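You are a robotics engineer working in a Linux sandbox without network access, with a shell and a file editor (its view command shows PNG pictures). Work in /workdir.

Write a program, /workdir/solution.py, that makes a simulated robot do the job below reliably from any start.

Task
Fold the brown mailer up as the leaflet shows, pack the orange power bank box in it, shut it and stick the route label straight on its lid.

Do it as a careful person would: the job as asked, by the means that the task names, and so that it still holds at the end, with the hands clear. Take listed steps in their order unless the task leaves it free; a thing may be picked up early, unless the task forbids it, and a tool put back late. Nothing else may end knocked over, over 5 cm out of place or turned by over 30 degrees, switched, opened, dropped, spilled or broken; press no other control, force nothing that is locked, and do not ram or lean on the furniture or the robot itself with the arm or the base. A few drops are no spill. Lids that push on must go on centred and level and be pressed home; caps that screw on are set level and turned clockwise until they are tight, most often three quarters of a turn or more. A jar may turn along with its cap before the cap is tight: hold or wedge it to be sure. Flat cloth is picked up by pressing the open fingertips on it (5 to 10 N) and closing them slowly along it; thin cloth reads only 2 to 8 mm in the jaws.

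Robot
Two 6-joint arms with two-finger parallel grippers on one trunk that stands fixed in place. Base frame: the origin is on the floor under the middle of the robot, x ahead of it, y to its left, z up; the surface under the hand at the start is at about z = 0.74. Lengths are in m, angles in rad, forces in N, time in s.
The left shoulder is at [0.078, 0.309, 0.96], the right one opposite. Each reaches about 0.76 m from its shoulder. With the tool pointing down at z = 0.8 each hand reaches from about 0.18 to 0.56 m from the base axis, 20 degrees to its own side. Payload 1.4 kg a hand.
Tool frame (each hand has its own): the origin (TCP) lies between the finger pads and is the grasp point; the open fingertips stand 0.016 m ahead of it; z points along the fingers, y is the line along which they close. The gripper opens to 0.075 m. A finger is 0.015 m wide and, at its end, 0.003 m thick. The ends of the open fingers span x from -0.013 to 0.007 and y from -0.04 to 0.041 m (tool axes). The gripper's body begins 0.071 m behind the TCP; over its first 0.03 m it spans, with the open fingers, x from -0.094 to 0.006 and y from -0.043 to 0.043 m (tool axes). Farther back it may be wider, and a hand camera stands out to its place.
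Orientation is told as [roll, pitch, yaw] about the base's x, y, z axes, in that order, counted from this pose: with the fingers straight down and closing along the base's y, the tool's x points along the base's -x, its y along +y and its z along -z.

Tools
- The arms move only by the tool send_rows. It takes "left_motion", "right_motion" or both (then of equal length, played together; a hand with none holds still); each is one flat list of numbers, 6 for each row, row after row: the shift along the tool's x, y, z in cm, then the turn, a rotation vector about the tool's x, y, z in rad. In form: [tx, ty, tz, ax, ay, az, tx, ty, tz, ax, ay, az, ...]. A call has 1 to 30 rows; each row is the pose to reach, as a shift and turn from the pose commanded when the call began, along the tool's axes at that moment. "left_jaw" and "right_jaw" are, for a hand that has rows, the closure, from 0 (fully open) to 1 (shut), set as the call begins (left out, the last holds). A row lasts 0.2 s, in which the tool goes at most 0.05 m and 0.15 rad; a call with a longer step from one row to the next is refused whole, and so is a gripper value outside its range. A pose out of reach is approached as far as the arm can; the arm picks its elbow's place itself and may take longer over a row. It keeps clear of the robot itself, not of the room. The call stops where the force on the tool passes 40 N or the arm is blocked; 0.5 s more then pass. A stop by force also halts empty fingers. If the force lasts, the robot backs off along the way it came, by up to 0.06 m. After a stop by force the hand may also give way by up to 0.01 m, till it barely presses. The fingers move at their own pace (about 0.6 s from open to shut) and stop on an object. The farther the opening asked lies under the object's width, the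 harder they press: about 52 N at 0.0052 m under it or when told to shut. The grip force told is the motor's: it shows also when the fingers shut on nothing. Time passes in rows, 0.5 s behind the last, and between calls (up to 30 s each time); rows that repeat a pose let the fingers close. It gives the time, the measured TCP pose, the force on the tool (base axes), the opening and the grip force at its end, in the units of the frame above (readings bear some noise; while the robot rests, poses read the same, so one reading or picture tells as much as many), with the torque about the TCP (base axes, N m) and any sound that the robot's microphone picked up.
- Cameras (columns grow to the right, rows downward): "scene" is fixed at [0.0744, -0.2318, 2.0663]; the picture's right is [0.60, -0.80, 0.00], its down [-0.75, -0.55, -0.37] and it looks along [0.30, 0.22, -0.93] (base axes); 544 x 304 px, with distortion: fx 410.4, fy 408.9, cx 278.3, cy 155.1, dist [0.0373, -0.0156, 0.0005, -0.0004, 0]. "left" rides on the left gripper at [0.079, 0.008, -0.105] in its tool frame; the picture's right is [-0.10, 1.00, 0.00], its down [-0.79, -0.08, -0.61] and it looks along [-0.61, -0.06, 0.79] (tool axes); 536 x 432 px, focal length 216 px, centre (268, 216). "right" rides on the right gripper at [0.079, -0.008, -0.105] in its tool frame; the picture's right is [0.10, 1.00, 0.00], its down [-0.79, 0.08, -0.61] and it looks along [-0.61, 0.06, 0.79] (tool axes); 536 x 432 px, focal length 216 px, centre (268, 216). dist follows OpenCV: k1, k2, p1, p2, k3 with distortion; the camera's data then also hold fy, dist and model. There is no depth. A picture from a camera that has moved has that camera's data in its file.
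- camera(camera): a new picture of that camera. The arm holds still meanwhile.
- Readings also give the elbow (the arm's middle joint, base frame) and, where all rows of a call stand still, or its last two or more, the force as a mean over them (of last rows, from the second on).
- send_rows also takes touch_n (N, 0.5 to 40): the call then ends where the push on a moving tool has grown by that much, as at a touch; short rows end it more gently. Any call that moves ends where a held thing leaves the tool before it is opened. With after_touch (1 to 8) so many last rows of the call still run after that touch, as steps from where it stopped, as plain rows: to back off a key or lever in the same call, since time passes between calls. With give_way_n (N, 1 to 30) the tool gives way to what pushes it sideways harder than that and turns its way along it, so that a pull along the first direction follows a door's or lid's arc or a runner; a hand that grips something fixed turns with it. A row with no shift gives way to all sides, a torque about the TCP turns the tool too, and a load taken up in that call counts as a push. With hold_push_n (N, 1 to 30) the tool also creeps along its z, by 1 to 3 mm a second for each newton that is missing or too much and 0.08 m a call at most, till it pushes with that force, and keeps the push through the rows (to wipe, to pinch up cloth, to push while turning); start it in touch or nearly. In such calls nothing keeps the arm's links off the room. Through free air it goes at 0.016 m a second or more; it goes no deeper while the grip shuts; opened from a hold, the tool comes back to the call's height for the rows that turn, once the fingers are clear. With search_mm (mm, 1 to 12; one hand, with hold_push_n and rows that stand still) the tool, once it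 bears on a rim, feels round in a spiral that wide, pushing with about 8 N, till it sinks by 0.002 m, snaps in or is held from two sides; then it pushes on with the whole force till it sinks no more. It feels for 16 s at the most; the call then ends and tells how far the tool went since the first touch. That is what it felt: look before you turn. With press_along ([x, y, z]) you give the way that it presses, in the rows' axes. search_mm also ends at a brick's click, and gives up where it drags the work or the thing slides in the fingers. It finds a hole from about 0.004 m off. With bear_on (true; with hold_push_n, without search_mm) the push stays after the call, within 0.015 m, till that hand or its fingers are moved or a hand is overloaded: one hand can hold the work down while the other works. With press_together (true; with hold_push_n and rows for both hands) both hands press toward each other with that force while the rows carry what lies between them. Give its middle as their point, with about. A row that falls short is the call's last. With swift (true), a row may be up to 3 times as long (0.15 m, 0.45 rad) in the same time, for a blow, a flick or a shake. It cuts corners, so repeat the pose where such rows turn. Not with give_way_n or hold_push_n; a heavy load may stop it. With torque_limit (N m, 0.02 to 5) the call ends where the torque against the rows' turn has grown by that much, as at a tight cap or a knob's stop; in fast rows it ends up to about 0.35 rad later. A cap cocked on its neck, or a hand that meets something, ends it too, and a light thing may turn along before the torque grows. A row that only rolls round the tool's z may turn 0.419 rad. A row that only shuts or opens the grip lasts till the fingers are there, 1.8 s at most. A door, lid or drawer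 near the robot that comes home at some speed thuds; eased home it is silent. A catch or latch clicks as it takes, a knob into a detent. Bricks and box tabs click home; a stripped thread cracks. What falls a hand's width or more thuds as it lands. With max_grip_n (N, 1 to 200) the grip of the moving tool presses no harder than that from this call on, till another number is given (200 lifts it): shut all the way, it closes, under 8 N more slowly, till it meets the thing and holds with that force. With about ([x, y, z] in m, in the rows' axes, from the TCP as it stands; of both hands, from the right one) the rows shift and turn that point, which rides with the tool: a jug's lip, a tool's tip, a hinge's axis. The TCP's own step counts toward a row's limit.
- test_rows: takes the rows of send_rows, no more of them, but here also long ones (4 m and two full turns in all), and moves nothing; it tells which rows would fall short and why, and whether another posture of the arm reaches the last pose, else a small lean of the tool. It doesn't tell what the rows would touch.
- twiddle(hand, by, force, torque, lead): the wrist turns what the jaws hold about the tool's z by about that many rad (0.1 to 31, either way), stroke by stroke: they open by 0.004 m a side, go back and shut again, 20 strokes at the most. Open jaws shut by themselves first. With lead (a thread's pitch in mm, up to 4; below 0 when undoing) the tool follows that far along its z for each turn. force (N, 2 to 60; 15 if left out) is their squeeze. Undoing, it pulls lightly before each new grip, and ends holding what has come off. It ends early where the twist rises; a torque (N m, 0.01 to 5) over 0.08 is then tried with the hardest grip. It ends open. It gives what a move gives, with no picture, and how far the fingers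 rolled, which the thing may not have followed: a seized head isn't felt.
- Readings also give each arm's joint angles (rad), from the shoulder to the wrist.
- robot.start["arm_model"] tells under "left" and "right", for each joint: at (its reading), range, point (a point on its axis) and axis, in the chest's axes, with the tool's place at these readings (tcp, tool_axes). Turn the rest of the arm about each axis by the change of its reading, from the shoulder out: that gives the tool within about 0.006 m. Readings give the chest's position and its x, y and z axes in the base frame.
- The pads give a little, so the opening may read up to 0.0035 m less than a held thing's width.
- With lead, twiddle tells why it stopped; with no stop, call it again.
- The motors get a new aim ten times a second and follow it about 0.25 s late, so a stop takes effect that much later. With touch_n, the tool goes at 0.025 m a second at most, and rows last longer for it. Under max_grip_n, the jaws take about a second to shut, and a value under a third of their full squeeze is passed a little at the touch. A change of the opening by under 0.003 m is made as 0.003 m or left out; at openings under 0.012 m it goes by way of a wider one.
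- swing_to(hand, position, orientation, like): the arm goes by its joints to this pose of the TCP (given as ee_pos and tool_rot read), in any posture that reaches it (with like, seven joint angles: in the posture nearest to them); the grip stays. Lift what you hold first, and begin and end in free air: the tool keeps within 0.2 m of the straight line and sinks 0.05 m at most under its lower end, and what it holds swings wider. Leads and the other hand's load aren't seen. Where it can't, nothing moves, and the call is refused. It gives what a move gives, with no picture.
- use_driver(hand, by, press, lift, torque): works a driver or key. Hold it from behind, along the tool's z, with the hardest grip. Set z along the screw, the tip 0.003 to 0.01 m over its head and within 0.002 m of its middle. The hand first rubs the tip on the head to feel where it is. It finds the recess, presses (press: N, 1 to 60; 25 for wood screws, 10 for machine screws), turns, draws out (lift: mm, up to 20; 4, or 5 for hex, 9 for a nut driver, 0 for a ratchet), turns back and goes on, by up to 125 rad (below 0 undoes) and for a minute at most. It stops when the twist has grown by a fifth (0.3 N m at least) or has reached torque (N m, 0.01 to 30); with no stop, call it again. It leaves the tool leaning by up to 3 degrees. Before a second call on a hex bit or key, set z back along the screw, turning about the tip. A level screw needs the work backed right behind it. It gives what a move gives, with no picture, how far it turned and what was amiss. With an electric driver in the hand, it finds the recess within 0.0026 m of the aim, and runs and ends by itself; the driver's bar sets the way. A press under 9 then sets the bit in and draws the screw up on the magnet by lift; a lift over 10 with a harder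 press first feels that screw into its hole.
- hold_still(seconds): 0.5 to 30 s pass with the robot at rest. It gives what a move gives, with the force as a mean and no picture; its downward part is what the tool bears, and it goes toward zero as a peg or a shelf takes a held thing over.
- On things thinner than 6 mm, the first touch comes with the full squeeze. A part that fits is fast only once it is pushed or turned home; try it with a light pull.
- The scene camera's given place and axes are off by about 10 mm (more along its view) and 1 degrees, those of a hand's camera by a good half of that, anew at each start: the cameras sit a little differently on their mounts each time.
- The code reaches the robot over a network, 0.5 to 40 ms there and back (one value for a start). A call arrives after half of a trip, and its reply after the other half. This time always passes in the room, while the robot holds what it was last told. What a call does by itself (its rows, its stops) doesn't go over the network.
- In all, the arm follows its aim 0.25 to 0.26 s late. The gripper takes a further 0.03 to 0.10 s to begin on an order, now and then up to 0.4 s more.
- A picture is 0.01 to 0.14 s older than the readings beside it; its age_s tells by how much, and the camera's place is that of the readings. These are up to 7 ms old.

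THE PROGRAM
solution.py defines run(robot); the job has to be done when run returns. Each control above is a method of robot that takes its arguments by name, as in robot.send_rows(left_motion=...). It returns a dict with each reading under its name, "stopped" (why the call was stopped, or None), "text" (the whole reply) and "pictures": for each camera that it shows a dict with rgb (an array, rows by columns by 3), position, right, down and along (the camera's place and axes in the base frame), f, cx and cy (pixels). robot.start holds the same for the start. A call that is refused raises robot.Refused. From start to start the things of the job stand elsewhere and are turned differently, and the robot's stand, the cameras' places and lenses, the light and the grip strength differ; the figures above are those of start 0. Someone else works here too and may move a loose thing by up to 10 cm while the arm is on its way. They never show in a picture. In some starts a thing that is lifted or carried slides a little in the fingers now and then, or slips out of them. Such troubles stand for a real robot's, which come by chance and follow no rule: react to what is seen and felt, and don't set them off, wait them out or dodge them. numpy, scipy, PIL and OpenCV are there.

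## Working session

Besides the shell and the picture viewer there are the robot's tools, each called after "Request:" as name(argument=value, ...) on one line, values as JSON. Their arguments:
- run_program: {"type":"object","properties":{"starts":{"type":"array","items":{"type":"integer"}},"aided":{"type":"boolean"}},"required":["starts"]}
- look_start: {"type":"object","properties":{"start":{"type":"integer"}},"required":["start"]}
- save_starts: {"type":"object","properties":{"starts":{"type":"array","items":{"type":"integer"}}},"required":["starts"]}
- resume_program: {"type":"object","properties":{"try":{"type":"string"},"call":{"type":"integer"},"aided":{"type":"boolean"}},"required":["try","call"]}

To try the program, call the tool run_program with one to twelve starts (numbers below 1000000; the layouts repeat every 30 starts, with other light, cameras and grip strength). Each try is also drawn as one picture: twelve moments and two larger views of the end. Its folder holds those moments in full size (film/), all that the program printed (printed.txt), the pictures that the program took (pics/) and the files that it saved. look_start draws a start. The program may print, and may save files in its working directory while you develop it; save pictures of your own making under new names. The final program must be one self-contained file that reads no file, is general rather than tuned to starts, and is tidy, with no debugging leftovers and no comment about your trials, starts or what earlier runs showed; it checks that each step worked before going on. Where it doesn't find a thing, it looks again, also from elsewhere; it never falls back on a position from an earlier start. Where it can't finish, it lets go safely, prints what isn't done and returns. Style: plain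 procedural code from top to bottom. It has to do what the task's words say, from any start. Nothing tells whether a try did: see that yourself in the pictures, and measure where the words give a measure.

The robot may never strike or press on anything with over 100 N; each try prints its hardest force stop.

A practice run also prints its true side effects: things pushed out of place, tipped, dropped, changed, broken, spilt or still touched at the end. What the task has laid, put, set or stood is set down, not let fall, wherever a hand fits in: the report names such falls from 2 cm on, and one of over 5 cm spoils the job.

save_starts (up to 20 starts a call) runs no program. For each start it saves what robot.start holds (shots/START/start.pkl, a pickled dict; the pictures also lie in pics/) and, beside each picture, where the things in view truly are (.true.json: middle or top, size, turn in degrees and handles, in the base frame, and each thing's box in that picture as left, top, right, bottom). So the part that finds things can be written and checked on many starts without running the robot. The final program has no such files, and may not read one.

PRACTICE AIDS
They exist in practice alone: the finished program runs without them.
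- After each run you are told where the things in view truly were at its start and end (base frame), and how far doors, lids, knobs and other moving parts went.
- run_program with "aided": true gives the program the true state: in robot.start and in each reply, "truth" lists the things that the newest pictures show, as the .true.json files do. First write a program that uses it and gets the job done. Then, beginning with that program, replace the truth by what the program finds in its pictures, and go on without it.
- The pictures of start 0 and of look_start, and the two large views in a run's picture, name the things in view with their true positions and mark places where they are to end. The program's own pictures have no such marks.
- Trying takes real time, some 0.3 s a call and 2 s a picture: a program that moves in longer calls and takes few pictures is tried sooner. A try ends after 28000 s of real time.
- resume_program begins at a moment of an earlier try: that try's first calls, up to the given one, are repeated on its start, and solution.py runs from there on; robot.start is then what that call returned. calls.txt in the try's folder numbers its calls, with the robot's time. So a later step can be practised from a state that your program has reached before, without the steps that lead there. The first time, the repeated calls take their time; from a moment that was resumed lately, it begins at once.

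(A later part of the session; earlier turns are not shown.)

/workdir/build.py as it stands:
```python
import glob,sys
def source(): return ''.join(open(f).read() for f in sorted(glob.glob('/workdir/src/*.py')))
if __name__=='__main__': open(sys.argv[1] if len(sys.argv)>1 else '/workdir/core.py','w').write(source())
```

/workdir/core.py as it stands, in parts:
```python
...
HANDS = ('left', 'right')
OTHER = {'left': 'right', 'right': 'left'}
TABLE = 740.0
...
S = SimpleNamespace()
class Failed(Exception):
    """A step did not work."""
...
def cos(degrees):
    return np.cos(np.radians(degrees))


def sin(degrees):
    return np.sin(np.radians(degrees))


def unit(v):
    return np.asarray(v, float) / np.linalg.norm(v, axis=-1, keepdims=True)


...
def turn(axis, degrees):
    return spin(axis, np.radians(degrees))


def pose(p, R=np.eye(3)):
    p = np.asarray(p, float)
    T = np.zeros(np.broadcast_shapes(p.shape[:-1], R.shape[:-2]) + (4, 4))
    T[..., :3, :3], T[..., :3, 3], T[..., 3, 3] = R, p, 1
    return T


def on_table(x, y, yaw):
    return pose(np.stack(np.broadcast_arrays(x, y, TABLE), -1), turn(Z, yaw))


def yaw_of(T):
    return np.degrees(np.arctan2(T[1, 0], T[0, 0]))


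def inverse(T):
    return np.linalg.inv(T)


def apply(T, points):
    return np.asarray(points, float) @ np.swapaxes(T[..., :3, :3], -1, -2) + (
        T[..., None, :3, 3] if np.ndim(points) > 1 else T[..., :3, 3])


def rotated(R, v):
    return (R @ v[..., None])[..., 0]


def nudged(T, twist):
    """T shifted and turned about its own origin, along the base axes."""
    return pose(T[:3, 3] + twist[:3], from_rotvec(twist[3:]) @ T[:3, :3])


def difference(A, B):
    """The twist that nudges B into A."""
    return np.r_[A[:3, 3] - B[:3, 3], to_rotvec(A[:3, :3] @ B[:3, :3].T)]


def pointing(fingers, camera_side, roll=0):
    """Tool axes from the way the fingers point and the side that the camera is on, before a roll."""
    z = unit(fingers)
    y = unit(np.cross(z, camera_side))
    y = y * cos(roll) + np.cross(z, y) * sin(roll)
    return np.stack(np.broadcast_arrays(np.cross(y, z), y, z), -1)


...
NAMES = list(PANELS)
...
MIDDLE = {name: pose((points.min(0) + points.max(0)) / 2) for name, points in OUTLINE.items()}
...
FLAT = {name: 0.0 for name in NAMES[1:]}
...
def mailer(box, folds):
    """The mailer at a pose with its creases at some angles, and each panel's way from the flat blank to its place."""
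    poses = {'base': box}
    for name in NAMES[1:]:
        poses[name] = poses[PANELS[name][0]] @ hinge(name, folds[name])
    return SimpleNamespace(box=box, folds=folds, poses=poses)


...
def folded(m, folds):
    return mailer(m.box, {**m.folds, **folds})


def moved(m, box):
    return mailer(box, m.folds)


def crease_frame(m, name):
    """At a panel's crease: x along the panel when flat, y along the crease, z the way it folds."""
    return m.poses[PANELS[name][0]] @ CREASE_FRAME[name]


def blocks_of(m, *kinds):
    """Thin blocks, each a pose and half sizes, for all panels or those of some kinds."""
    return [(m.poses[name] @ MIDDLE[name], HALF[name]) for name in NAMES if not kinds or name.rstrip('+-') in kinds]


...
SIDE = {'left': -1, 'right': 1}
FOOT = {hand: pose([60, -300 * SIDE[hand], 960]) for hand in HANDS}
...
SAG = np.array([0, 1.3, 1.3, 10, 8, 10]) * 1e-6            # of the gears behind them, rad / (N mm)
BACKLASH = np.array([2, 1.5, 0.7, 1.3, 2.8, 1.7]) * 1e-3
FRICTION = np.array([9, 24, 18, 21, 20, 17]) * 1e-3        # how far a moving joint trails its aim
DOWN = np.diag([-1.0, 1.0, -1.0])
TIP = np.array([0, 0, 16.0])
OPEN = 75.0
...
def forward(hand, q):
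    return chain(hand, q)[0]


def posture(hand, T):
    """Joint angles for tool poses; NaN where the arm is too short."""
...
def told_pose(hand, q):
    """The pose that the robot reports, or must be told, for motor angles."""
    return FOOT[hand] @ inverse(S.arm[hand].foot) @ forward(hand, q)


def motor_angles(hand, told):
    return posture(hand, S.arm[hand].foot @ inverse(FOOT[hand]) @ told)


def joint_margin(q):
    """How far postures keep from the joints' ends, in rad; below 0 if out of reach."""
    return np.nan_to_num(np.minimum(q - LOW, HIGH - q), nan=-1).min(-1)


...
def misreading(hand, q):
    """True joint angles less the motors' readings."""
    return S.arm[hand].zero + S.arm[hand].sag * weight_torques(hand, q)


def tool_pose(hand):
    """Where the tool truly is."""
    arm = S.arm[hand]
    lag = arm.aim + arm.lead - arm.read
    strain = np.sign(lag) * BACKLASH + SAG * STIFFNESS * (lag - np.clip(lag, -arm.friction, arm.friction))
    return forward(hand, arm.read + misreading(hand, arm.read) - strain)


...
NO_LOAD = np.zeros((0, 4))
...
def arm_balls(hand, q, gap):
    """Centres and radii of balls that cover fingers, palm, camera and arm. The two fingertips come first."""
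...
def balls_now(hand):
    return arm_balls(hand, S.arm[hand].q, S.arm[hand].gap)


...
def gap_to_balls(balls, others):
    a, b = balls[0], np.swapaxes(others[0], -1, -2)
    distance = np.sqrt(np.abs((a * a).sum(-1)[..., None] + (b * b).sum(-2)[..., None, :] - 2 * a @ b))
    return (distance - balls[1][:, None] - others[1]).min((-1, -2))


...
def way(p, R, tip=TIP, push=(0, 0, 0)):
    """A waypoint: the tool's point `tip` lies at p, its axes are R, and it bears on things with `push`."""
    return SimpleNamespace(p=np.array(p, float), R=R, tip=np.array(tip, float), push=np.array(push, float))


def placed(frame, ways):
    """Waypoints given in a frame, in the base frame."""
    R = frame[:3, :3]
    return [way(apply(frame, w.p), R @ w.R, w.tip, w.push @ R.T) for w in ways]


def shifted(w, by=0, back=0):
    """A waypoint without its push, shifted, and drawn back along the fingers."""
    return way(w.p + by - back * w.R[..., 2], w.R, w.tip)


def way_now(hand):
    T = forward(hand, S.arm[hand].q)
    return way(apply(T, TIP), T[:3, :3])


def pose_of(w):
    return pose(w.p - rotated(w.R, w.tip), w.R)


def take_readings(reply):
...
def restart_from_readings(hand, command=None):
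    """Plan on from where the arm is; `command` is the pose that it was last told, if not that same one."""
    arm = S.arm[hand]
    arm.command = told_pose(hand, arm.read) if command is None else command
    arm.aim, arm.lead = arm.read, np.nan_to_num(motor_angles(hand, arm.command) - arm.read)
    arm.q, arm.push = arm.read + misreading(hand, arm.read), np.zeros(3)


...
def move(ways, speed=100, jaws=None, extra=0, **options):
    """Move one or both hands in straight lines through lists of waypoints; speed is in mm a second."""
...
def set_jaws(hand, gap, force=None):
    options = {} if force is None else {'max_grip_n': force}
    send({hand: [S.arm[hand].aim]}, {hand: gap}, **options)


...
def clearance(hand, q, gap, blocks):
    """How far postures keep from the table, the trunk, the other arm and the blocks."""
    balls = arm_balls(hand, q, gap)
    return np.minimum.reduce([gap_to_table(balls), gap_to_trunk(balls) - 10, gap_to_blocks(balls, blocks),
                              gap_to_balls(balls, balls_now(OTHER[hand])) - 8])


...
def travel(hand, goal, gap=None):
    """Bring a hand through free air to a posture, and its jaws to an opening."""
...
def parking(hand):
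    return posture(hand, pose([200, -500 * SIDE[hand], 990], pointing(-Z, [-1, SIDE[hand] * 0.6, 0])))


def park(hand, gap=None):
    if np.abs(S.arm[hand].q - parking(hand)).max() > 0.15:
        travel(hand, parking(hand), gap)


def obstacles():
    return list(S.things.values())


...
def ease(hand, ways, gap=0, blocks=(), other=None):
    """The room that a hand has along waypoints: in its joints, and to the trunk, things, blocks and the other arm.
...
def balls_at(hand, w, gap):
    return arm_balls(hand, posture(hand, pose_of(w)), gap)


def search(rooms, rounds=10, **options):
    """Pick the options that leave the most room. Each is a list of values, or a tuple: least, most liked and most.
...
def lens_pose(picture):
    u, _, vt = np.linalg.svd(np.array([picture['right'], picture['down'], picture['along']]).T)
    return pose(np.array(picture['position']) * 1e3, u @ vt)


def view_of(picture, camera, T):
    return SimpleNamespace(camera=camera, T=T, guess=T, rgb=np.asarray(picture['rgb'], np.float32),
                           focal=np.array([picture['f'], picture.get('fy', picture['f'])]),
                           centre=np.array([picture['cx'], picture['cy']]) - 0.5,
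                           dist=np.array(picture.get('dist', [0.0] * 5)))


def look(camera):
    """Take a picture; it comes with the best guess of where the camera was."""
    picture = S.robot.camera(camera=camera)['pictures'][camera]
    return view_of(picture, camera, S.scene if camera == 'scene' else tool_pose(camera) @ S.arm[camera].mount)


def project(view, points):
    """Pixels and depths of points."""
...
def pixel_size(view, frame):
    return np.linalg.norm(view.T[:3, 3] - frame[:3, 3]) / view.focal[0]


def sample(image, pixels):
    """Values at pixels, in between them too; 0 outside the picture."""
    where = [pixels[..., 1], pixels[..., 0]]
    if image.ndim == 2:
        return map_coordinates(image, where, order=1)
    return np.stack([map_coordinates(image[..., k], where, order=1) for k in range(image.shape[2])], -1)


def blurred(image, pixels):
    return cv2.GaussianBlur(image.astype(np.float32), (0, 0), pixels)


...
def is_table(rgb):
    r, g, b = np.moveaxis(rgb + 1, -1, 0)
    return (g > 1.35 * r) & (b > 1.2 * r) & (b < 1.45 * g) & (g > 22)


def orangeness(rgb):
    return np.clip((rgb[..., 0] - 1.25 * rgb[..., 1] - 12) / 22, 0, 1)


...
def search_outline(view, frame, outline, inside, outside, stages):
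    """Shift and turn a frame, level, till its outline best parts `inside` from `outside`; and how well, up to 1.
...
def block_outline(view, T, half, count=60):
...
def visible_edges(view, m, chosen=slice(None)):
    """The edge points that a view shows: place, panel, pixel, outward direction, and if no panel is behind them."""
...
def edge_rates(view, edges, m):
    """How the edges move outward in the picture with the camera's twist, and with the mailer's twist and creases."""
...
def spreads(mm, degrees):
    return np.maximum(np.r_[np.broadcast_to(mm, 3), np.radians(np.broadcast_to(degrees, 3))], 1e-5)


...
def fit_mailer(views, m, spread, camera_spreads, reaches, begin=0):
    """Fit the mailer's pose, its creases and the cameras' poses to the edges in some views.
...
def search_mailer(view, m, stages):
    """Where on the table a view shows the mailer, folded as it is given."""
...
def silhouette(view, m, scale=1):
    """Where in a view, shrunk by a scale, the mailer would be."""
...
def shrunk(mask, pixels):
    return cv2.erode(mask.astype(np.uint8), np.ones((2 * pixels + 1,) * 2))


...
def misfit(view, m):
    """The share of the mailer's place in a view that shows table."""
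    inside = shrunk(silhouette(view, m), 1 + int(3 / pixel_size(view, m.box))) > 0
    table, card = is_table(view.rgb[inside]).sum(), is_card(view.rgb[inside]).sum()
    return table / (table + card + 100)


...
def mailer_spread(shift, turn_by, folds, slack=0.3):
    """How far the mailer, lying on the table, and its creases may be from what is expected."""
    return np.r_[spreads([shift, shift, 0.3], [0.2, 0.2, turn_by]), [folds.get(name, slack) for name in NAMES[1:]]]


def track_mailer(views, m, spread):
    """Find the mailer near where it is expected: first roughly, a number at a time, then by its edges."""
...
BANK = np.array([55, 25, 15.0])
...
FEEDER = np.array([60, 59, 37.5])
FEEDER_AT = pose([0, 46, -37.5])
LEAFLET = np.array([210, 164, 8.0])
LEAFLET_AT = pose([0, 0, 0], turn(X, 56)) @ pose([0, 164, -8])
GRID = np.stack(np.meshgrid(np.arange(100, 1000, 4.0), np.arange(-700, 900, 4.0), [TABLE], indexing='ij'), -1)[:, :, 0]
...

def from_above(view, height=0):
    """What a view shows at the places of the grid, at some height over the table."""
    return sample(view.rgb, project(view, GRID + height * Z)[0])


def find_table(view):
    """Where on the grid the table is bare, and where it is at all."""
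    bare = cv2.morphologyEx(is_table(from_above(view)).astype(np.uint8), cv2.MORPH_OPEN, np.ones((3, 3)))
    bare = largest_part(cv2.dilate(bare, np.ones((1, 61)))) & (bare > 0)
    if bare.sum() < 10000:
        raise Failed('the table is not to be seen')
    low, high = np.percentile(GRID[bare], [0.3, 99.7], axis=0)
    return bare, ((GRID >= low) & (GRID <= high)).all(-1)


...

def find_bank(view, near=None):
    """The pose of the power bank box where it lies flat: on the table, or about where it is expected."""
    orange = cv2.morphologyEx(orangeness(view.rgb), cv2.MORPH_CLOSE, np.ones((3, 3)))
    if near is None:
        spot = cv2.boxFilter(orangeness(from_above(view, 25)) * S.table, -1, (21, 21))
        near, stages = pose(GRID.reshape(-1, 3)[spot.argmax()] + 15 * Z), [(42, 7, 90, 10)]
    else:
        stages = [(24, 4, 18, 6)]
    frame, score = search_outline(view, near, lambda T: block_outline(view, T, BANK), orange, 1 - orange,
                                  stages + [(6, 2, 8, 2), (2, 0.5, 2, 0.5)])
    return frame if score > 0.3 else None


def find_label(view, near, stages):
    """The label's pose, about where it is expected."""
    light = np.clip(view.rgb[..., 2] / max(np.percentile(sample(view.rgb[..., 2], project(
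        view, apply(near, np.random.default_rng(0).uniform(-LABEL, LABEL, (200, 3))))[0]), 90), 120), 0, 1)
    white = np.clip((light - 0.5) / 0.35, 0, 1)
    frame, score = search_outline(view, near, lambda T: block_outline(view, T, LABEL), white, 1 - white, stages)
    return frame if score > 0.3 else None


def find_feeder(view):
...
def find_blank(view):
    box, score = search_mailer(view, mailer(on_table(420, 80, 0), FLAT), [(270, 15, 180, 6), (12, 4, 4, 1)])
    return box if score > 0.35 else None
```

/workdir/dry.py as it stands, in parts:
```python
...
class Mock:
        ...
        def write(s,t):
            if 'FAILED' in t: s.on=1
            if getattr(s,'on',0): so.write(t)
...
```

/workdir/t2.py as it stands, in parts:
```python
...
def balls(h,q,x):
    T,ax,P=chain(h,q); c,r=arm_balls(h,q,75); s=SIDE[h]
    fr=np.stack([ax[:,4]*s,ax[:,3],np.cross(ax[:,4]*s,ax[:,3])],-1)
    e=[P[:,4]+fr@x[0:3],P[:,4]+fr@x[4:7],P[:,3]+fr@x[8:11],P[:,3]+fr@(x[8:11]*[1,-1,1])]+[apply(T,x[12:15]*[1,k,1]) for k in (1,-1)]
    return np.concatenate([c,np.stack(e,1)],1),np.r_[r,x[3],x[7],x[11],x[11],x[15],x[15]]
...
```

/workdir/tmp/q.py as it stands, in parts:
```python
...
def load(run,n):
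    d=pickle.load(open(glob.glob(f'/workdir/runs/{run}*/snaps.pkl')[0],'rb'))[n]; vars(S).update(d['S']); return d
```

```bash
cd /workdir; python - <<'EOF'
def sub(f,a,b,c=1):
    s=open(f).read(); assert a in s,(f,a); open(f,'w').write(s.replace(a,b,c))
f='src/e_room.py'
s=open(f).read()
i,j=s.index('def find_bank'),s.index('def find_label')
s=s[:i]+'''def find_bank(view, near=None):
    """The pose of the power bank box where it lies flat: on the table, or about where it is expected.

    Under glare it is as pale as the card, so away from the mailer and the leaflet any warm colour counts.
    """
    taken = cv2.dilate(silhouette(view, S.mailer), np.ones((5, 5)))
    for T, half in [S.things[name] for name in ('leaflet', 'feeder') if name in S.things]:
        cv2.fillConvexPoly(taken, project(view, block_outline(view, T, half + 8)[0])[0].astype(np.int32), 1)
    red, blue = view.rgb[..., 0], view.rgb[..., 2]
    warm = np.clip((red - 1.25 * blue - 20) / 25, 0, 1) * (taken == 0)
    orange = cv2.morphologyEx(np.maximum(orangeness(view.rgb), warm), cv2.MORPH_CLOSE, np.ones((3, 3)))
    if near is None:
        spot = cv2.boxFilter(sample(orange, project(view, GRID + 25 * Z)[0]) * shrunk(S.table, 5), -1, (21, 21))
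        near, stages = pose(GRID.reshape(-1, 3)[spot.argmax()] + 15 * Z), [(42, 7, 90, 10)]
    else:
        stages = [(24, 4, 18, 6)]
    frame, score = search_outline(view, near, lambda T: block_outline(view, T, BANK), orange, 1 - orange,
                                  stages + [(6, 2, 8, 2), (2, 0.5, 2, 0.5)])
    return frame if score > 0.4 else None


'''+s[j:]
a=s.index('def from_above'); b=s.index('def find_table')
s=s[:a]+s[b:]
s=s.replace("is_table(from_above(view))","is_table(sample(view.rgb, project(view, GRID)[0]))")
s=s.replace('''    """Where on the grid the table is bare, and where it is at all."""''','''    """Where on the grid the table is."""''')
s=s.replace('''    if bare.sum() < 10000:
        raise Failed('the table is not to be seen')
''','''    if bare.sum() < 10000:
        return None
''').replace("    return bare, ((GRID >= low) & (GRID <= high)).all(-1)\n","""    return ((GRID >= low) & (GRID <= high)).all(-1)


def within_table(points):
    \"\"\"How far points lie inside the table's edges.\"\"\"
    low, high = S.edges
    return np.minimum(points[..., :2] - low, high - points[..., :2]).min(-1)
""")
open(f,'w').write(s)
EOF
cat > src/f_calibrate.py <<'EOF'
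# ---------------------------------------------------------------- calibrating the arms on the flat blank

FINGERTIPS = np.array([[5.5, -39.4, 16], [5.5, 39.4, 16]])     # the corners that the hand's camera sees
ZERO_SPREAD = np.array([8, 12, 12, 60, 30, 50]) * 1e-3
RIGID = np.full(6 + len(FLAT), 1e-5)


def wake_up(robot):
    S.robot, S.arm, S.things = robot, {}, {}
    S.scene = lens_pose(robot.start['pictures']['scene'])
    S.mailer = mailer(pose([0, 0, -1e4]), FLAT)
    for hand in HANDS:
        S.arm[hand] = SimpleNamespace(foot=FOOT[hand], zero=np.zeros(6), sag=SAG, friction=FRICTION, load=NO_LOAD,
                                      busy=False, lost=False)
    take_readings(robot.start)
    for hand in HANDS:
        arm, picture = S.arm[hand], robot.start['pictures'][hand]
        arm.mount = arm.given_mount = inverse(told_pose(hand, arm.read)) @ lens_pose(picture)
        arm.lens = view_of(picture, hand, arm.mount)
        restart_from_readings(hand)
        arm.lost = True


def view_from(hand, T):
    """The geometry of the view that a hand's camera has at a tool pose."""
    return SimpleNamespace(**{**vars(S.arm[hand].lens), 'T': T @ S.arm[hand].mount})


def viewing_postures(hand, count):
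    """Postures, as unlike as may be, from which the hand's camera sees much of the blank."""
    random = np.random.default_rng(1)
    n = 3000
    tilt, bearing, roll = 45 * np.sqrt(random.random(n)), random.uniform(0, 360, n), random.uniform(0, 360, n)
    R = turn(Z, bearing) @ turn(Y, tilt) @ turn(Z, roll) @ DOWN
    middle = apply(S.mailer.box, [0, 50, 0])
    T = pose(middle + random.uniform([-220, -250, 95], [120, 250, 190], (n, 3)), R)
    q = posture(hand, T)
    camera = T @ S.arm[hand].mount
    usable = joint_margin(q) > 0.15
    usable &= (unit(middle - camera[:, :3, 3]) * (camera[:, :3, :3] @ unit([0, -0.3, 1]))).sum(1) > cos(27)
    q = q[usable]
    q = q[clearance(hand, q, OPEN, obstacles()) > 35]
    if len(q) < count:
        raise Failed(f'the {hand} hand cannot look at the blank')
    scaled, chosen = q * [1.5, 0.7, 0.7, 1, 1.5, 1], [q[:, 5].argmin()]
    while len(chosen) < count:
        chosen.append(np.linalg.norm(scaled[:, None] - scaled[chosen], axis=2).min(1).argmax())
    return sorted(q[chosen], key=lambda p: p[5])


def find_fingertips(hand, views):
    """The pixels of the open fingertips: the ends of what never shows card in the hand's pictures."""
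    warmth = np.max([blurred(view.rgb[..., 0] - view.rgb[..., 2], 0.7) for view in views], 0)
    tips = []
    for guess in project(view_from(hand, np.eye(4)), FINGERTIPS)[0]:
        grid = guess + np.stack(np.meshgrid(np.arange(-40, 40, 0.25), np.arange(-35, 45, 0.25)), -1)
        patch = sample(warmth, grid)
        _, parts = cv2.connectedComponents((patch < 0.55 * np.percentile(patch, 70) + 5).astype(np.uint8))
        finger = parts == np.bincount(parts[-1], weights=parts[-1] > 0).argmax()
        rows, columns = np.nonzero(finger)
        end = rows < rows.min() + 8
        if rows.min() == 0 or not 8 < end.sum() / 4 < 80:
            return None
        tips.append([grid[0, 0, 0] + columns[end].mean() / 4, grid[rows.min(), 0, 1]])
    return np.array(tips)


def solve_calibration(sightings, tips, blank):
    """Find the arms' errors, the cameras' mounts and the blank's pose that explain all the sightings; give the misfit.

    With the tool down in front of its shoulder, an arm reads its position nearly right, whatever its errors.
    """
    trusted = {hand: pose(np.array([[300, 300, 800], [450, 300, 800], [350, 300, 950]]) * [1, -SIDE[hand], 1], DOWN)
               for hand in HANDS}

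    def unpack(x):
        for hand, part in zip(HANDS, x[3:].reshape(2, -1)):
            arm = S.arm[hand]
            arm.zero, arm.sag = part[:6] * ZERO_SPREAD, SAG * (1 + 0.2 * part[6:12])
            arm.mount = nudged(arm.given_mount, part[12:18] * spreads(7, 1))
            arm.foot = nudged(FOOT[hand], part[18:] * spreads([20, 10, 10], [0.2, 0.4, 0]) - [0, 0, 0, 0, 0.015, 0])
        return on_table(*(blank[:2, 3] + 25 * x[:2]), yaw_of(blank) + 1.5 * x[2])

    def misses(x):
        box, parts = unpack(x), [x]
        for hand in HANDS:
            q = motor_angles(hand, trusted[hand])
            parts.append((forward(hand, q + misreading(hand, q)) - trusted[hand])[:, :3, 3].ravel() / 3)
            own = [s for s in sightings if s.view.camera == hand]
            if own:
                read = np.array([s.read for s in own])
                tools = forward(hand, read + misreading(hand, read) - BACKLASH * np.array([s.heading for s in own]))
                cameras = blank @ inverse(box) @ tools @ S.arm[hand].mount
                parts += [s.whiten @ difference(camera, s.view.T) for s, camera in zip(own, cameras)]
            if tips.get(hand) is not None:
                parts.append((project(view_from(hand, np.eye(4)), FINGERTIPS)[0] - tips[hand]).ravel() * 1.5)
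        return np.concatenate(parts)

    result = least_squares(misses, np.zeros(51), loss='soft_l1', f_scale=2, max_nfev=20)
    S.mailer = mailer(unpack(result.x), FLAT)
    for hand in HANDS:
        S.arm[hand].q = S.arm[hand].aim + misreading(hand, S.arm[hand].aim)
    return np.sqrt(np.mean(result.fun ** 2))


def locate_camera(view, found, blank, spread, reaches):
    """Correct a view's pose so that the blank, which it shows at `found`, lies at `blank`."""
    view.T = view.guess = blank @ inverse(found) @ view.T
    return fit_mailer([view], mailer(blank, FLAT), RIGID, [spread], reaches)


def sight_blank(hand, blank):
    """Where the hand's camera is, told by the blank's outline; None if that is not plain to see."""
    arm, view = S.arm[hand], look(hand)
    found, _ = search_mailer(view, S.mailer, [(64, 8, 8, 4)])
    fit = locate_camera(view, found, blank, spreads(25, 7), (20, 14, 10, 6, 4, 3, 3))
    lag = arm.aim + arm.lead - arm.read
    if fit.count < 70 or fit.share < 0.85 or np.abs(lag).max() > 0.06:
        return None
    covariance = fit.covariance[-6:, -6:] + np.diag(spreads(0.7, 0.15) ** 2)
    return SimpleNamespace(view=view, read=arm.read, heading=np.sign(arm.lead), lag=lag,
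                           whiten=np.linalg.inv(np.linalg.cholesky(covariance)))


def calibrate():
    """Show the blank to each hand's camera from many sides, then place the scene camera by it too."""
    survey()
    blank, sightings, tips = S.mailer.box, [], {}
    for hand in HANDS:
        for q in viewing_postures(hand, 10):
            travel(hand, q, OPEN)
            sighting = sight_blank(hand, blank)
            if sighting:
                sightings.append(sighting)
                if len(sightings) % 3 == 1:
                    solve_calibration(sightings, tips, blank)
        own = [s for s in sightings if s.view.camera == hand]
        if len(own) < 5:
            raise Failed(f'the {hand} camera did not see the blank well')
        tips[hand] = find_fingertips(hand, [s.view for s in own])
        S.arm[hand].friction = np.median([FRICTION, FRICTION] + [np.abs(s.lag) for s in own], 0)
        park(hand)
    view = look('scene')
    found = find_blank(view)
    if found is None or np.abs(difference(found, blank) / spreads(7, 2)).max() > 1:
        raise Failed('the blank was moved')
    if solve_calibration(sightings, tips, blank) > 1.6:
        raise Failed('the sightings of the blank do not agree')
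    locate_camera(view, found, S.mailer.box, spreads(10, 1), (6, 4, 3, 3, 3))
    S.scene = view.T
    survey()


EOF
cat > src/g_observe.py <<'EOF'
# ---------------------------------------------------------------- looking round

def looks_at(hand, target, near, far, lowest=15, highest=85):
    """Random postures, well clear of everything, in which the hand's camera looks at a point from between two distances."""
    random, n = np.random.default_rng(2), 2500
    bearing, rise = random.uniform(0, 360, (n, 1)), random.uniform(lowest, highest, (n, 1))
    out = cos(rise) * (cos(bearing) * X + sin(bearing) * Y) + sin(rise) * Z
    lens = pointing(random.normal(0, 0.1, (n, 3)) - out, X + 0.01 * Y, random.uniform(0, 360, (n, 1))) @ turn(X, -15)
    q = posture(hand, pose(target + out * random.uniform(near, far, (n, 1)), lens) @ inverse(S.arm[hand].mount))
    q = q[(joint_margin(q) > 0.1) & (q[:, 2] > 0.6)]
    return q[clearance(hand, q, OPEN, obstacles() + blocks_of(S.mailer)) > 32]


def find(finder, what):
    """Find a thing in the scene picture; failing that with the free hands parked, and then from their cameras."""
    free = [hand for hand in HANDS if not S.arm[hand].busy]
    for camera in ['scene', 'scene'] + 2 * free:
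        if camera != 'scene':
            postures = looks_at(camera, np.array([450, -180 * SIDE[camera], TABLE]), 380, 480, 55)
            travel(camera, postures[np.random.default_rng().integers(len(postures))])
        found = finder(look(camera))
        if found is not None:
            return found
        for hand in free:
            park(hand)
    raise Failed(f'{what} is not to be seen')


def survey():
    """Find everything on the table."""
    for hand in HANDS:
        park(hand, OPEN)
    S.table = find(find_table, 'the table')
    S.edges = GRID[S.table].min(0)[:2], GRID[S.table].max(0)[:2]
    S.things['leaflet'] = (find(find_leaflet, 'the leaflet') @ LEAFLET_AT, LEAFLET)
    S.things['feeder'] = (find(find_feeder, 'the label feeder') @ FEEDER_AT, FEEDER)
    S.mailer = mailer(find(find_blank, 'the mailer'), FLAT)
    S.things['bank'] = (find(find_bank, 'the power bank box'), BANK)


def hidden(eye, points, balls):
    rays = points - eye
    shares = np.clip((balls[0] - eye) @ rays.T / (rays ** 2).sum(1), 0, 1)
    return (np.linalg.norm(eye + shares[..., None] * rays - balls[0][:, None], axis=-1) < balls[1][:, None]).any(0)


def doubt_left(hand, q, m, spread):
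    """How unsure the mailer's pose and creases would still be after a picture from a posture."""
    view, own = view_from(hand, forward(hand, q)), arm_balls(hand, q, S.arm[hand].gap)
    eye, edges = view.T[:3, 3], visible_edges(view, m, slice(None, None, 2))
    seen = ~hidden(eye, edges.points, (own[0][:18], own[1][:18] + 3)) & ~hidden(eye, edges.points, balls_now(OTHER[hand]))
    rays = edges.points - eye
    behind = eye + rays * (TABLE - eye[2]) / np.minimum(rays[:, 2:], -1)
    backed = edges.clear & (within_table(behind) > 10) & (behind[:, 0] < S.things['leaflet'][0][0, 3] - 90)
    camera, rates = edge_rates(view, edges, m)
    J = np.c_[rates, camera]
    information = (J.T * seen * np.where(backed, 1, 0.04)) @ J + np.diag(np.r_[spread, spreads(1.3, 0.3)] ** -2.0)
    return np.sqrt(np.diag(np.linalg.inv(information)))[:len(spread)]


def take_best_view(hands, m, spread, names):
    """Bring one of some hands to where its camera tells most about some creases."""
    target = np.mean([(m.poses[name] @ MIDDLE[name])[:3, 3] for name in names], 0)
    wanted = [5 + NAMES.index(name) for name in names]

    def cost(choice):
        hand, q = choice
        return np.log(1 + doubt_left(hand, q, m, spread)[wanted] ** 2).mean() + 0.12 * np.linalg.norm(q - S.arm[hand].q)

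    choices = [(hand, q) for hand in hands for q in looks_at(hand, target, 170, 330)[:70 // len(hands)]]
    for hand, q in sorted(choices, key=cost)[:3]:
        try:
            return travel(hand, q)
        except Failed:
            continue


def shows_mailer(hand):
    view = view_from(hand, tool_pose(hand))
    return visible_edges(view, S.mailer, slice(None, None, 2)).clear.sum() > 25 and pixel_size(view, S.mailer.box) < 2


def observe(folds=None, shift=2.5, eyes=()):
    """Find the mailer anew. `folds` gives the expected angle and its doubt for creases that have changed.

    One of the hands in `eyes` first goes to where it sees those creases best.
    """
    folds = folds or {}
    m = S.mailer = folded(S.mailer, {name: angle for name, (angle, _) in folds.items()})
    doubts = {name: 3 for name in FLAT if abs(m.folds[name]) > 3} | {name: doubt for name, (_, doubt) in folds.items()}
    if eyes:
        take_best_view(eyes, m, mailer_spread(2.5, 1, doubts), [name for name in folds if doubts[name] > 4])
    for widen in (1, 2, 3):
        views = [look('scene')] + [look(hand) for hand in HANDS if shows_mailer(hand)]
        if widen > 1:
            m = moved(m, search_mailer(views[0], m, [(130, 10, 42, 6), (8, 2, 6, 2)])[0])
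        fit = track_mailer(views, m, mailer_spread(shift, shift / 2.5, {n: d * widen for n, d in doubts.items()}))
        if fit.count > 60 and max(misfit(view, fit.mailer) for view in views) < 0.03 * widen:
            S.mailer = moved(fit.mailer, on_table(*fit.mailer.box[:2, 3], yaw_of(fit.mailer.box)))
            return
        if widen > 1:
            for hand in HANDS:
                if not S.arm[hand].busy:
                    park(hand)
    raise Failed('the mailer does not look as expected')


def make_room(hand, ways, gap):
    """Park the other hand, if it is free and in the way."""
    other = OTHER[hand]
    near = min(gap_to_balls(balls_at(hand, w, gap), balls_now(other)) for w in ways) < 45
    if near and not S.arm[other].busy:
        park(other)


def reach(hand, ways, gap):
    """Travel to the first of some waypoints."""
    make_room(hand, ways, gap)
    travel(hand, posture(hand, pose_of(ways[0])), gap)
    return ways


def approach(hand, ways_for, gap):
    """Travel to the first of the waypoints that ways_for(mailer) gives, look again from there, and give them anew."""
    before = reach(hand, ways_for(S.mailer), gap)
    observe()
    ways = ways_for(S.mailer)
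    if np.linalg.norm(ways[0].p - before[0].p) > 20:
        raise Failed('the mailer was moved')
    return ways


def let_go(hand, gap=30, back=50):
    set_jaws(hand, gap, 200)
    S.arm[hand].busy, S.arm[hand].load = False, NO_LOAD
    move({hand: [shifted(way_now(hand), back=back)]}, 80)


EOF
cat > src/h_walls.py <<'EOF'
# ---------------------------------------------------------------- the front wall

WALL = 59.7
GRIPS = dict(along=[-28, 28], side=[1, -1])     # beside the front wall's notch, with the camera to either end


def ray(degrees):
    return cos(degrees) * X + sin(degrees) * Z


def across(degrees, side, lean):
    """In a crease's frame: the fingers close across the crease and point at it from an angle, leaning along it."""
    return pointing(sin(lean) * Y - cos(lean) * ray(degrees), side * Y)


def front_way(m, along, side, lean, angle, height=36, press=0):
    """Gripping the front wall where it stands at an angle."""
    return placed(crease_frame(m, 'front'), [way(along * Y + height * ray(angle), across(angle, side, lean), push=-press * Z)])[0]


def anchor_way(m, along, side, lean, tilt, gap, behind, height=1.5, press=0, pull=0, toward_outer=0):
    """Astride the front crease, with the inner fingertip on the base, `behind` the crease."""
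    R, thickness = across(90 + tilt, side, lean), 1.25 * (1 + np.sign(tilt))
    shift = side * toward_outer * gap * Y
    p = along * Y - (behind + thickness) * X + height * Z + rotated(R, shift)
    tip = TIP - side * (gap / 2 + thickness) * Y + shift
    return placed(crease_frame(m, 'front'), [way(p, R, tip, -pull * X - press * Z)])[0]


def best_of_hands(plan_for, hands=HANDS):
    """The hand whose plan is best, and that plan."""
    return max(((hand, plan_for(hand)) for hand in hands), key=lambda choice: choice[1].merit)


def plan_pinch(m, hand):
    def rooms(**k):
        return [ease(hand, [anchor_way(m, **k, tilt=tilt, gap=70, behind=10, press=17) for tilt in (0, 32)], 70)
                - 0.3 * np.abs(k['lean'][:, 0]), within_table(front_way(m, **k, angle=0, height=60).p) - 10]
    return search(rooms, **GRIPS, lean=(-35, 0, 35))


EOF
python build.py; cat > tmp/t_reach.py <<'EOF'
import sys; sys.path.insert(0,'/workdir')
from core import *
import pickle,time
np.set_printoptions(precision=0,suppress=True,linewidth=200)
R=pickle.load(open('/workdir/tmp/rooms.pkl','rb'))
class B: pass
def setup(n):
    b=B(); b.start=pickle.load(open(f'/workdir/shots/{n}/start.pkl','rb')); b.start.setdefault('text',''); wake_up(b); r=R[n]
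    S.table=r['table']; S.edges=GRID[S.table].min(0)[:2],GRID[S.table].max(0)[:2]
    S.things=dict(leaflet=(r['leaflet']@LEAFLET_AT,LEAFLET),feeder=(r['label']@FEEDER_AT,FEEDER),bank=(r['bank'],BANK)); S.mailer=mailer(r['box'],FLAT)
    for h in HANDS: S.arm[h].q=parking(h)
    return b
if __name__=='__main__':
  for n in range(30):
    b=setup(n); t=time.time(); m=S.mailer; bank=S.things.pop('bank'); out=[]
    v=view_of(b.start['pictures']['scene'],'scene',S.scene); f=find_blank(v); locate_camera(v,f,m.box,spreads(10,1),(6,4,3,3,3)); fb=find_bank(v)
    for h in HANDS: p=plan_pinch(m,h); out.append('%s %4.0f lean %3.0f'%(h[0],p.room,p.options['lean']))
    print(n,m.box[:2,3],'%.0f'%yaw_of(m.box),'front',apply(m.box,[0,-81,0])[:2],*out,'edge',S.edges[0][0],'bank',bank[0][:2,3],None if fb is None else (fb-bank[0])[:2,3],'feeder',S.things['feeder'][0][:2,3],'leaf',R[n]['leaflet'][:2,3])
EOF
python tmp/t_reach.py
```

```text
0 [409. -14.] -97 front [329.  -4.] l  -16 lean   0 r  -16 lean  -5 edge 308.0 bank [632. 143.] [-2.  2.] feeder [ 553. -364.] leaf [754. 148.]
1 [452.  21.] 172 front [463. 101.] l   25 lean -11 r   17 lean -35 edge 260.0 bank [334. 255.] [2. 0.] feeder [ 578. -266.] leaf [709. 132.]
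2 [454. 114.] 174 front [462. 195.] l   26 lean   0 r -149 lean   0 edge 256.0 bank [335. 403.] [3. 4.] feeder [ 586. -239.] leaf [716. -21.]
3 [381.  80.] -75 front [303.  59.] l   25 lean   0 r   18 lean -35 edge 208.0 bank [553. 372.] [0. 0.] feeder [ 487. -277.] leaf [679. -18.]
4 [494.  -8.] 40 front [546. -70.] l -149 lean   0 r   25 lean  16 edge 260.0 bank [501. 357.] [1. 1.] feeder [ 466. -344.] leaf [720. 132.]
5 [264. -49.] -88 front [183. -52.] l  -49 lean  -5 r  -50 lean   9 edge 164.0 bank [305. 244.] [-0. -2.] feeder [ 418. -397.] leaf [645.  24.]
6 [453. -21.] -33 front [409. -89.] l   25 lean  12 r   14 lean  24 edge 208.0 bank [399. 316.] [-1.  4.] feeder [ 546. -429.] leaf [ 660. -160.]
7 [474.  16.] -40 front [422. -46.] l   25 lean   9 r -149 lean   0 edge 256.0 bank [337. 327.] [-0.  0.] feeder [ 535. -249.] leaf [746. -70.]
8 [344. 185.] -52 front [280. 135.] l   26 lean   0 r -149 lean   0 edge 208.0 bank [317. 461.] None feeder [ 423. -188.] leaf [683.  61.]
9 [390. 214.] -70 front [314. 186.] l   25 lean   0 r -149 lean   0 edge 260.0 bank [408. 486.] [ 2. -0.] feeder [ 517. -201.] leaf [754.  27.]
10 [482.  30.] -65 front [409.  -4.] l   25 lean  20 r -149 lean   0 edge 308.0 bank [493. 362.] [0. 0.] feeder [ 665. -266.] leaf [754. 110.]
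11 [440. 137.] -39 front [389.  74.] l   25 lean   0 r -149 lean   0 edge 308.0 bank [622. 478.] [4. 1.] feeder [ 544. -196.] leaf [758.  16.]Traceback (most recent call last):
    m, n = a.shape[-2:]
    ^^^^
ValueError: not enough values to unpack (expected 2, got 0)

During handling of the above exception, another exception occurred:

Traceback (most recent call last):
  File "/workdir/tmp/t_reach.py", line 16, in <module>
    v=view_of(b.start['pictures']['scene'],'scene',S.scene); f=find_blank(v); locate_camera(v,f,m.box,spreads(10,1),(6,4,3,3,3)); fb=find_bank(v)
                                                                              ~~~~~~~~~~~~~^^^^^^^^^^^^^^^^^^^^^^^^^^^^^^^^^^^^^
  File "/workdir/core.py", line 1174, in locate_camera
    view.T = view.guess = blank @ inverse(found) @ view.T
                                  ~~~~~~~^^^^^^^
  File "/workdir/core.py", line 83, in inverse
    return np.linalg.inv(T)
           ~~~~~~~~~~~~~^^^
numpy.linalg.LinAlgError: 0-dimensional array given. Array must be at least two-dimensional
```

```bash
cd /workdir; sed -i 's/f=find_blank(v); locate_camera/f,sc=search_mailer(v,mailer(on_table(420, 80, 0), FLAT), [(270, 15, 180, 6), (12, 4, 4, 1)]); out.append("%.2f"%sc); locate_camera/; s/for n in range(30):/for n in range(12,30):/' tmp/t_reach.py; python tmp/t_reach.py
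```

```text
12 [447. -13.] 81 front [527. -26.] 0.32 l    9 lean -24 r   23 lean  25 edge 320.0 bank [505. 279.] [2. 0.] feeder [ 465. -374.] leaf [ 735. -217.]
13 [493. -25.] -123 front [425.  19.] 0.41 l -149 lean   0 r   25 lean -19 edge 308.0 bank [423. 179.] [2. 2.] feeder [ 447. -391.] leaf [806. -44.]
14 [393.  93.] 45 front [450.  36.] 0.52 l   26 lean   0 r   25 lean  12 edge 208.0 bank [401. 419.] [2. 2.] feeder [ 445. -222.] leaf [649. -14.]
15 [533.  51.] 101 front [613.  66.] 0.49 l    5 lean -24 r -149 lean   0 edge 360.0 bank [460. 420.] [0. 2.] feeder [ 724. -300.] leaf [825. -36.]
16 [477. -60.] -95 front [396. -53.] 0.51 l   -8 lean  24 r   21 lean -29 edge 256.0 bank [436. 331.] None feeder [ 397. -414.] leaf [788.  16.]
17 [425. -52.] -90 front [344. -52.] 0.55 l  -56 lean   0 r  -56 lean   0 edge 360.0 bank [545. 309.] [-0. -2.] feeder [ 748. -312.] leaf [818.   1.]
18 [509. -80.] 78 front [588. -97.] 0.40 l -149 lean   0 r   14 lean  34 edge 256.0 bank [498. 252.] [0. 0.] feeder [ 572. -377.] leaf [731. -96.]
19 [409. 230.] -27 front [372. 158.] 0.58 l   25 lean   0 r -150 lean   0 edge 208.0 bank [368. 548.] [-4.  2.] feeder [ 564. -124.] leaf [675. 117.]
20 [437. 270.] 131 front [498. 323.] 0.57 l   26 lean   0 r -150 lean   0 edge 208.0 bank [548. 511.] [2. 0.] feeder [ 552. -182.] leaf [638. 166.]
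21 [292. 179.] -149 front [250. 248.] 0.63 l   25 lean   5 r  -56 lean -12 edge 180.0 bank [415. 449.] [-2. -1.] feeder [ 532. -253.] leaf [611. 154.]
22 [358.  -9.] -56 front [291. -54.] 0.59 l   25 lean   0 r   23 lean -14 edge 208.0 bank [404. 321.] None feeder [ 529. -339.] leaf [709.  58.]
23 [374. 120.] -128 front [310. 170.] 0.68 l   26 lean   0 r   22 lean -12 edge 204.0 bank [465. 417.] [2. 0.] feeder [ 449. -209.] leaf [705. 166.]
24 [382.  36.] -111 front [306.  65.] 0.46 l   25 lean   3 r   26 lean  -7 edge 208.0 bank [274. 235.] [-0.  0.] feeder [ 516. -341.] leaf [701.  27.]
25 [483. 208.] -135 front [426. 265.] 0.70 l   26 lean  -9 r -132 lean -16 edge 308.0 bank [386. 421.] None feeder [ 542. -292.] leaf [765. 155.]
26 [424. -50.] 28 front [ 462. -122.] 0.69 l -149 lean   0 r   25 lean   0 edge 164.0 bank [565. 209.] [-2.  0.] feeder [ 473. -416.] leaf [ 630. -137.]
27 [426.   0.] 72 front [503. -25.] 0.59 l    7 lean -11 r   25 lean  13 edge 260.0 bank [462. 384.] [ 0. -2.] feeder [ 403. -406.] leaf [720. -29.]
28 [461. 129.] -120 front [391. 169.] 0.73 l    9 lean -27 r   21 lean -30 edge 308.0 bank [524. 470.] [-2.  0.] feeder [ 505. -234.] leaf [810. 147.]
29 [466. -51.] -11 front [ 451. -131.] 0.48 l   20 lean  31 r   25 lean  18 edge 204.0 bank [327. 240.] [-2.  1.] feeder [ 446. -336.] leaf [698. -93.]
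```

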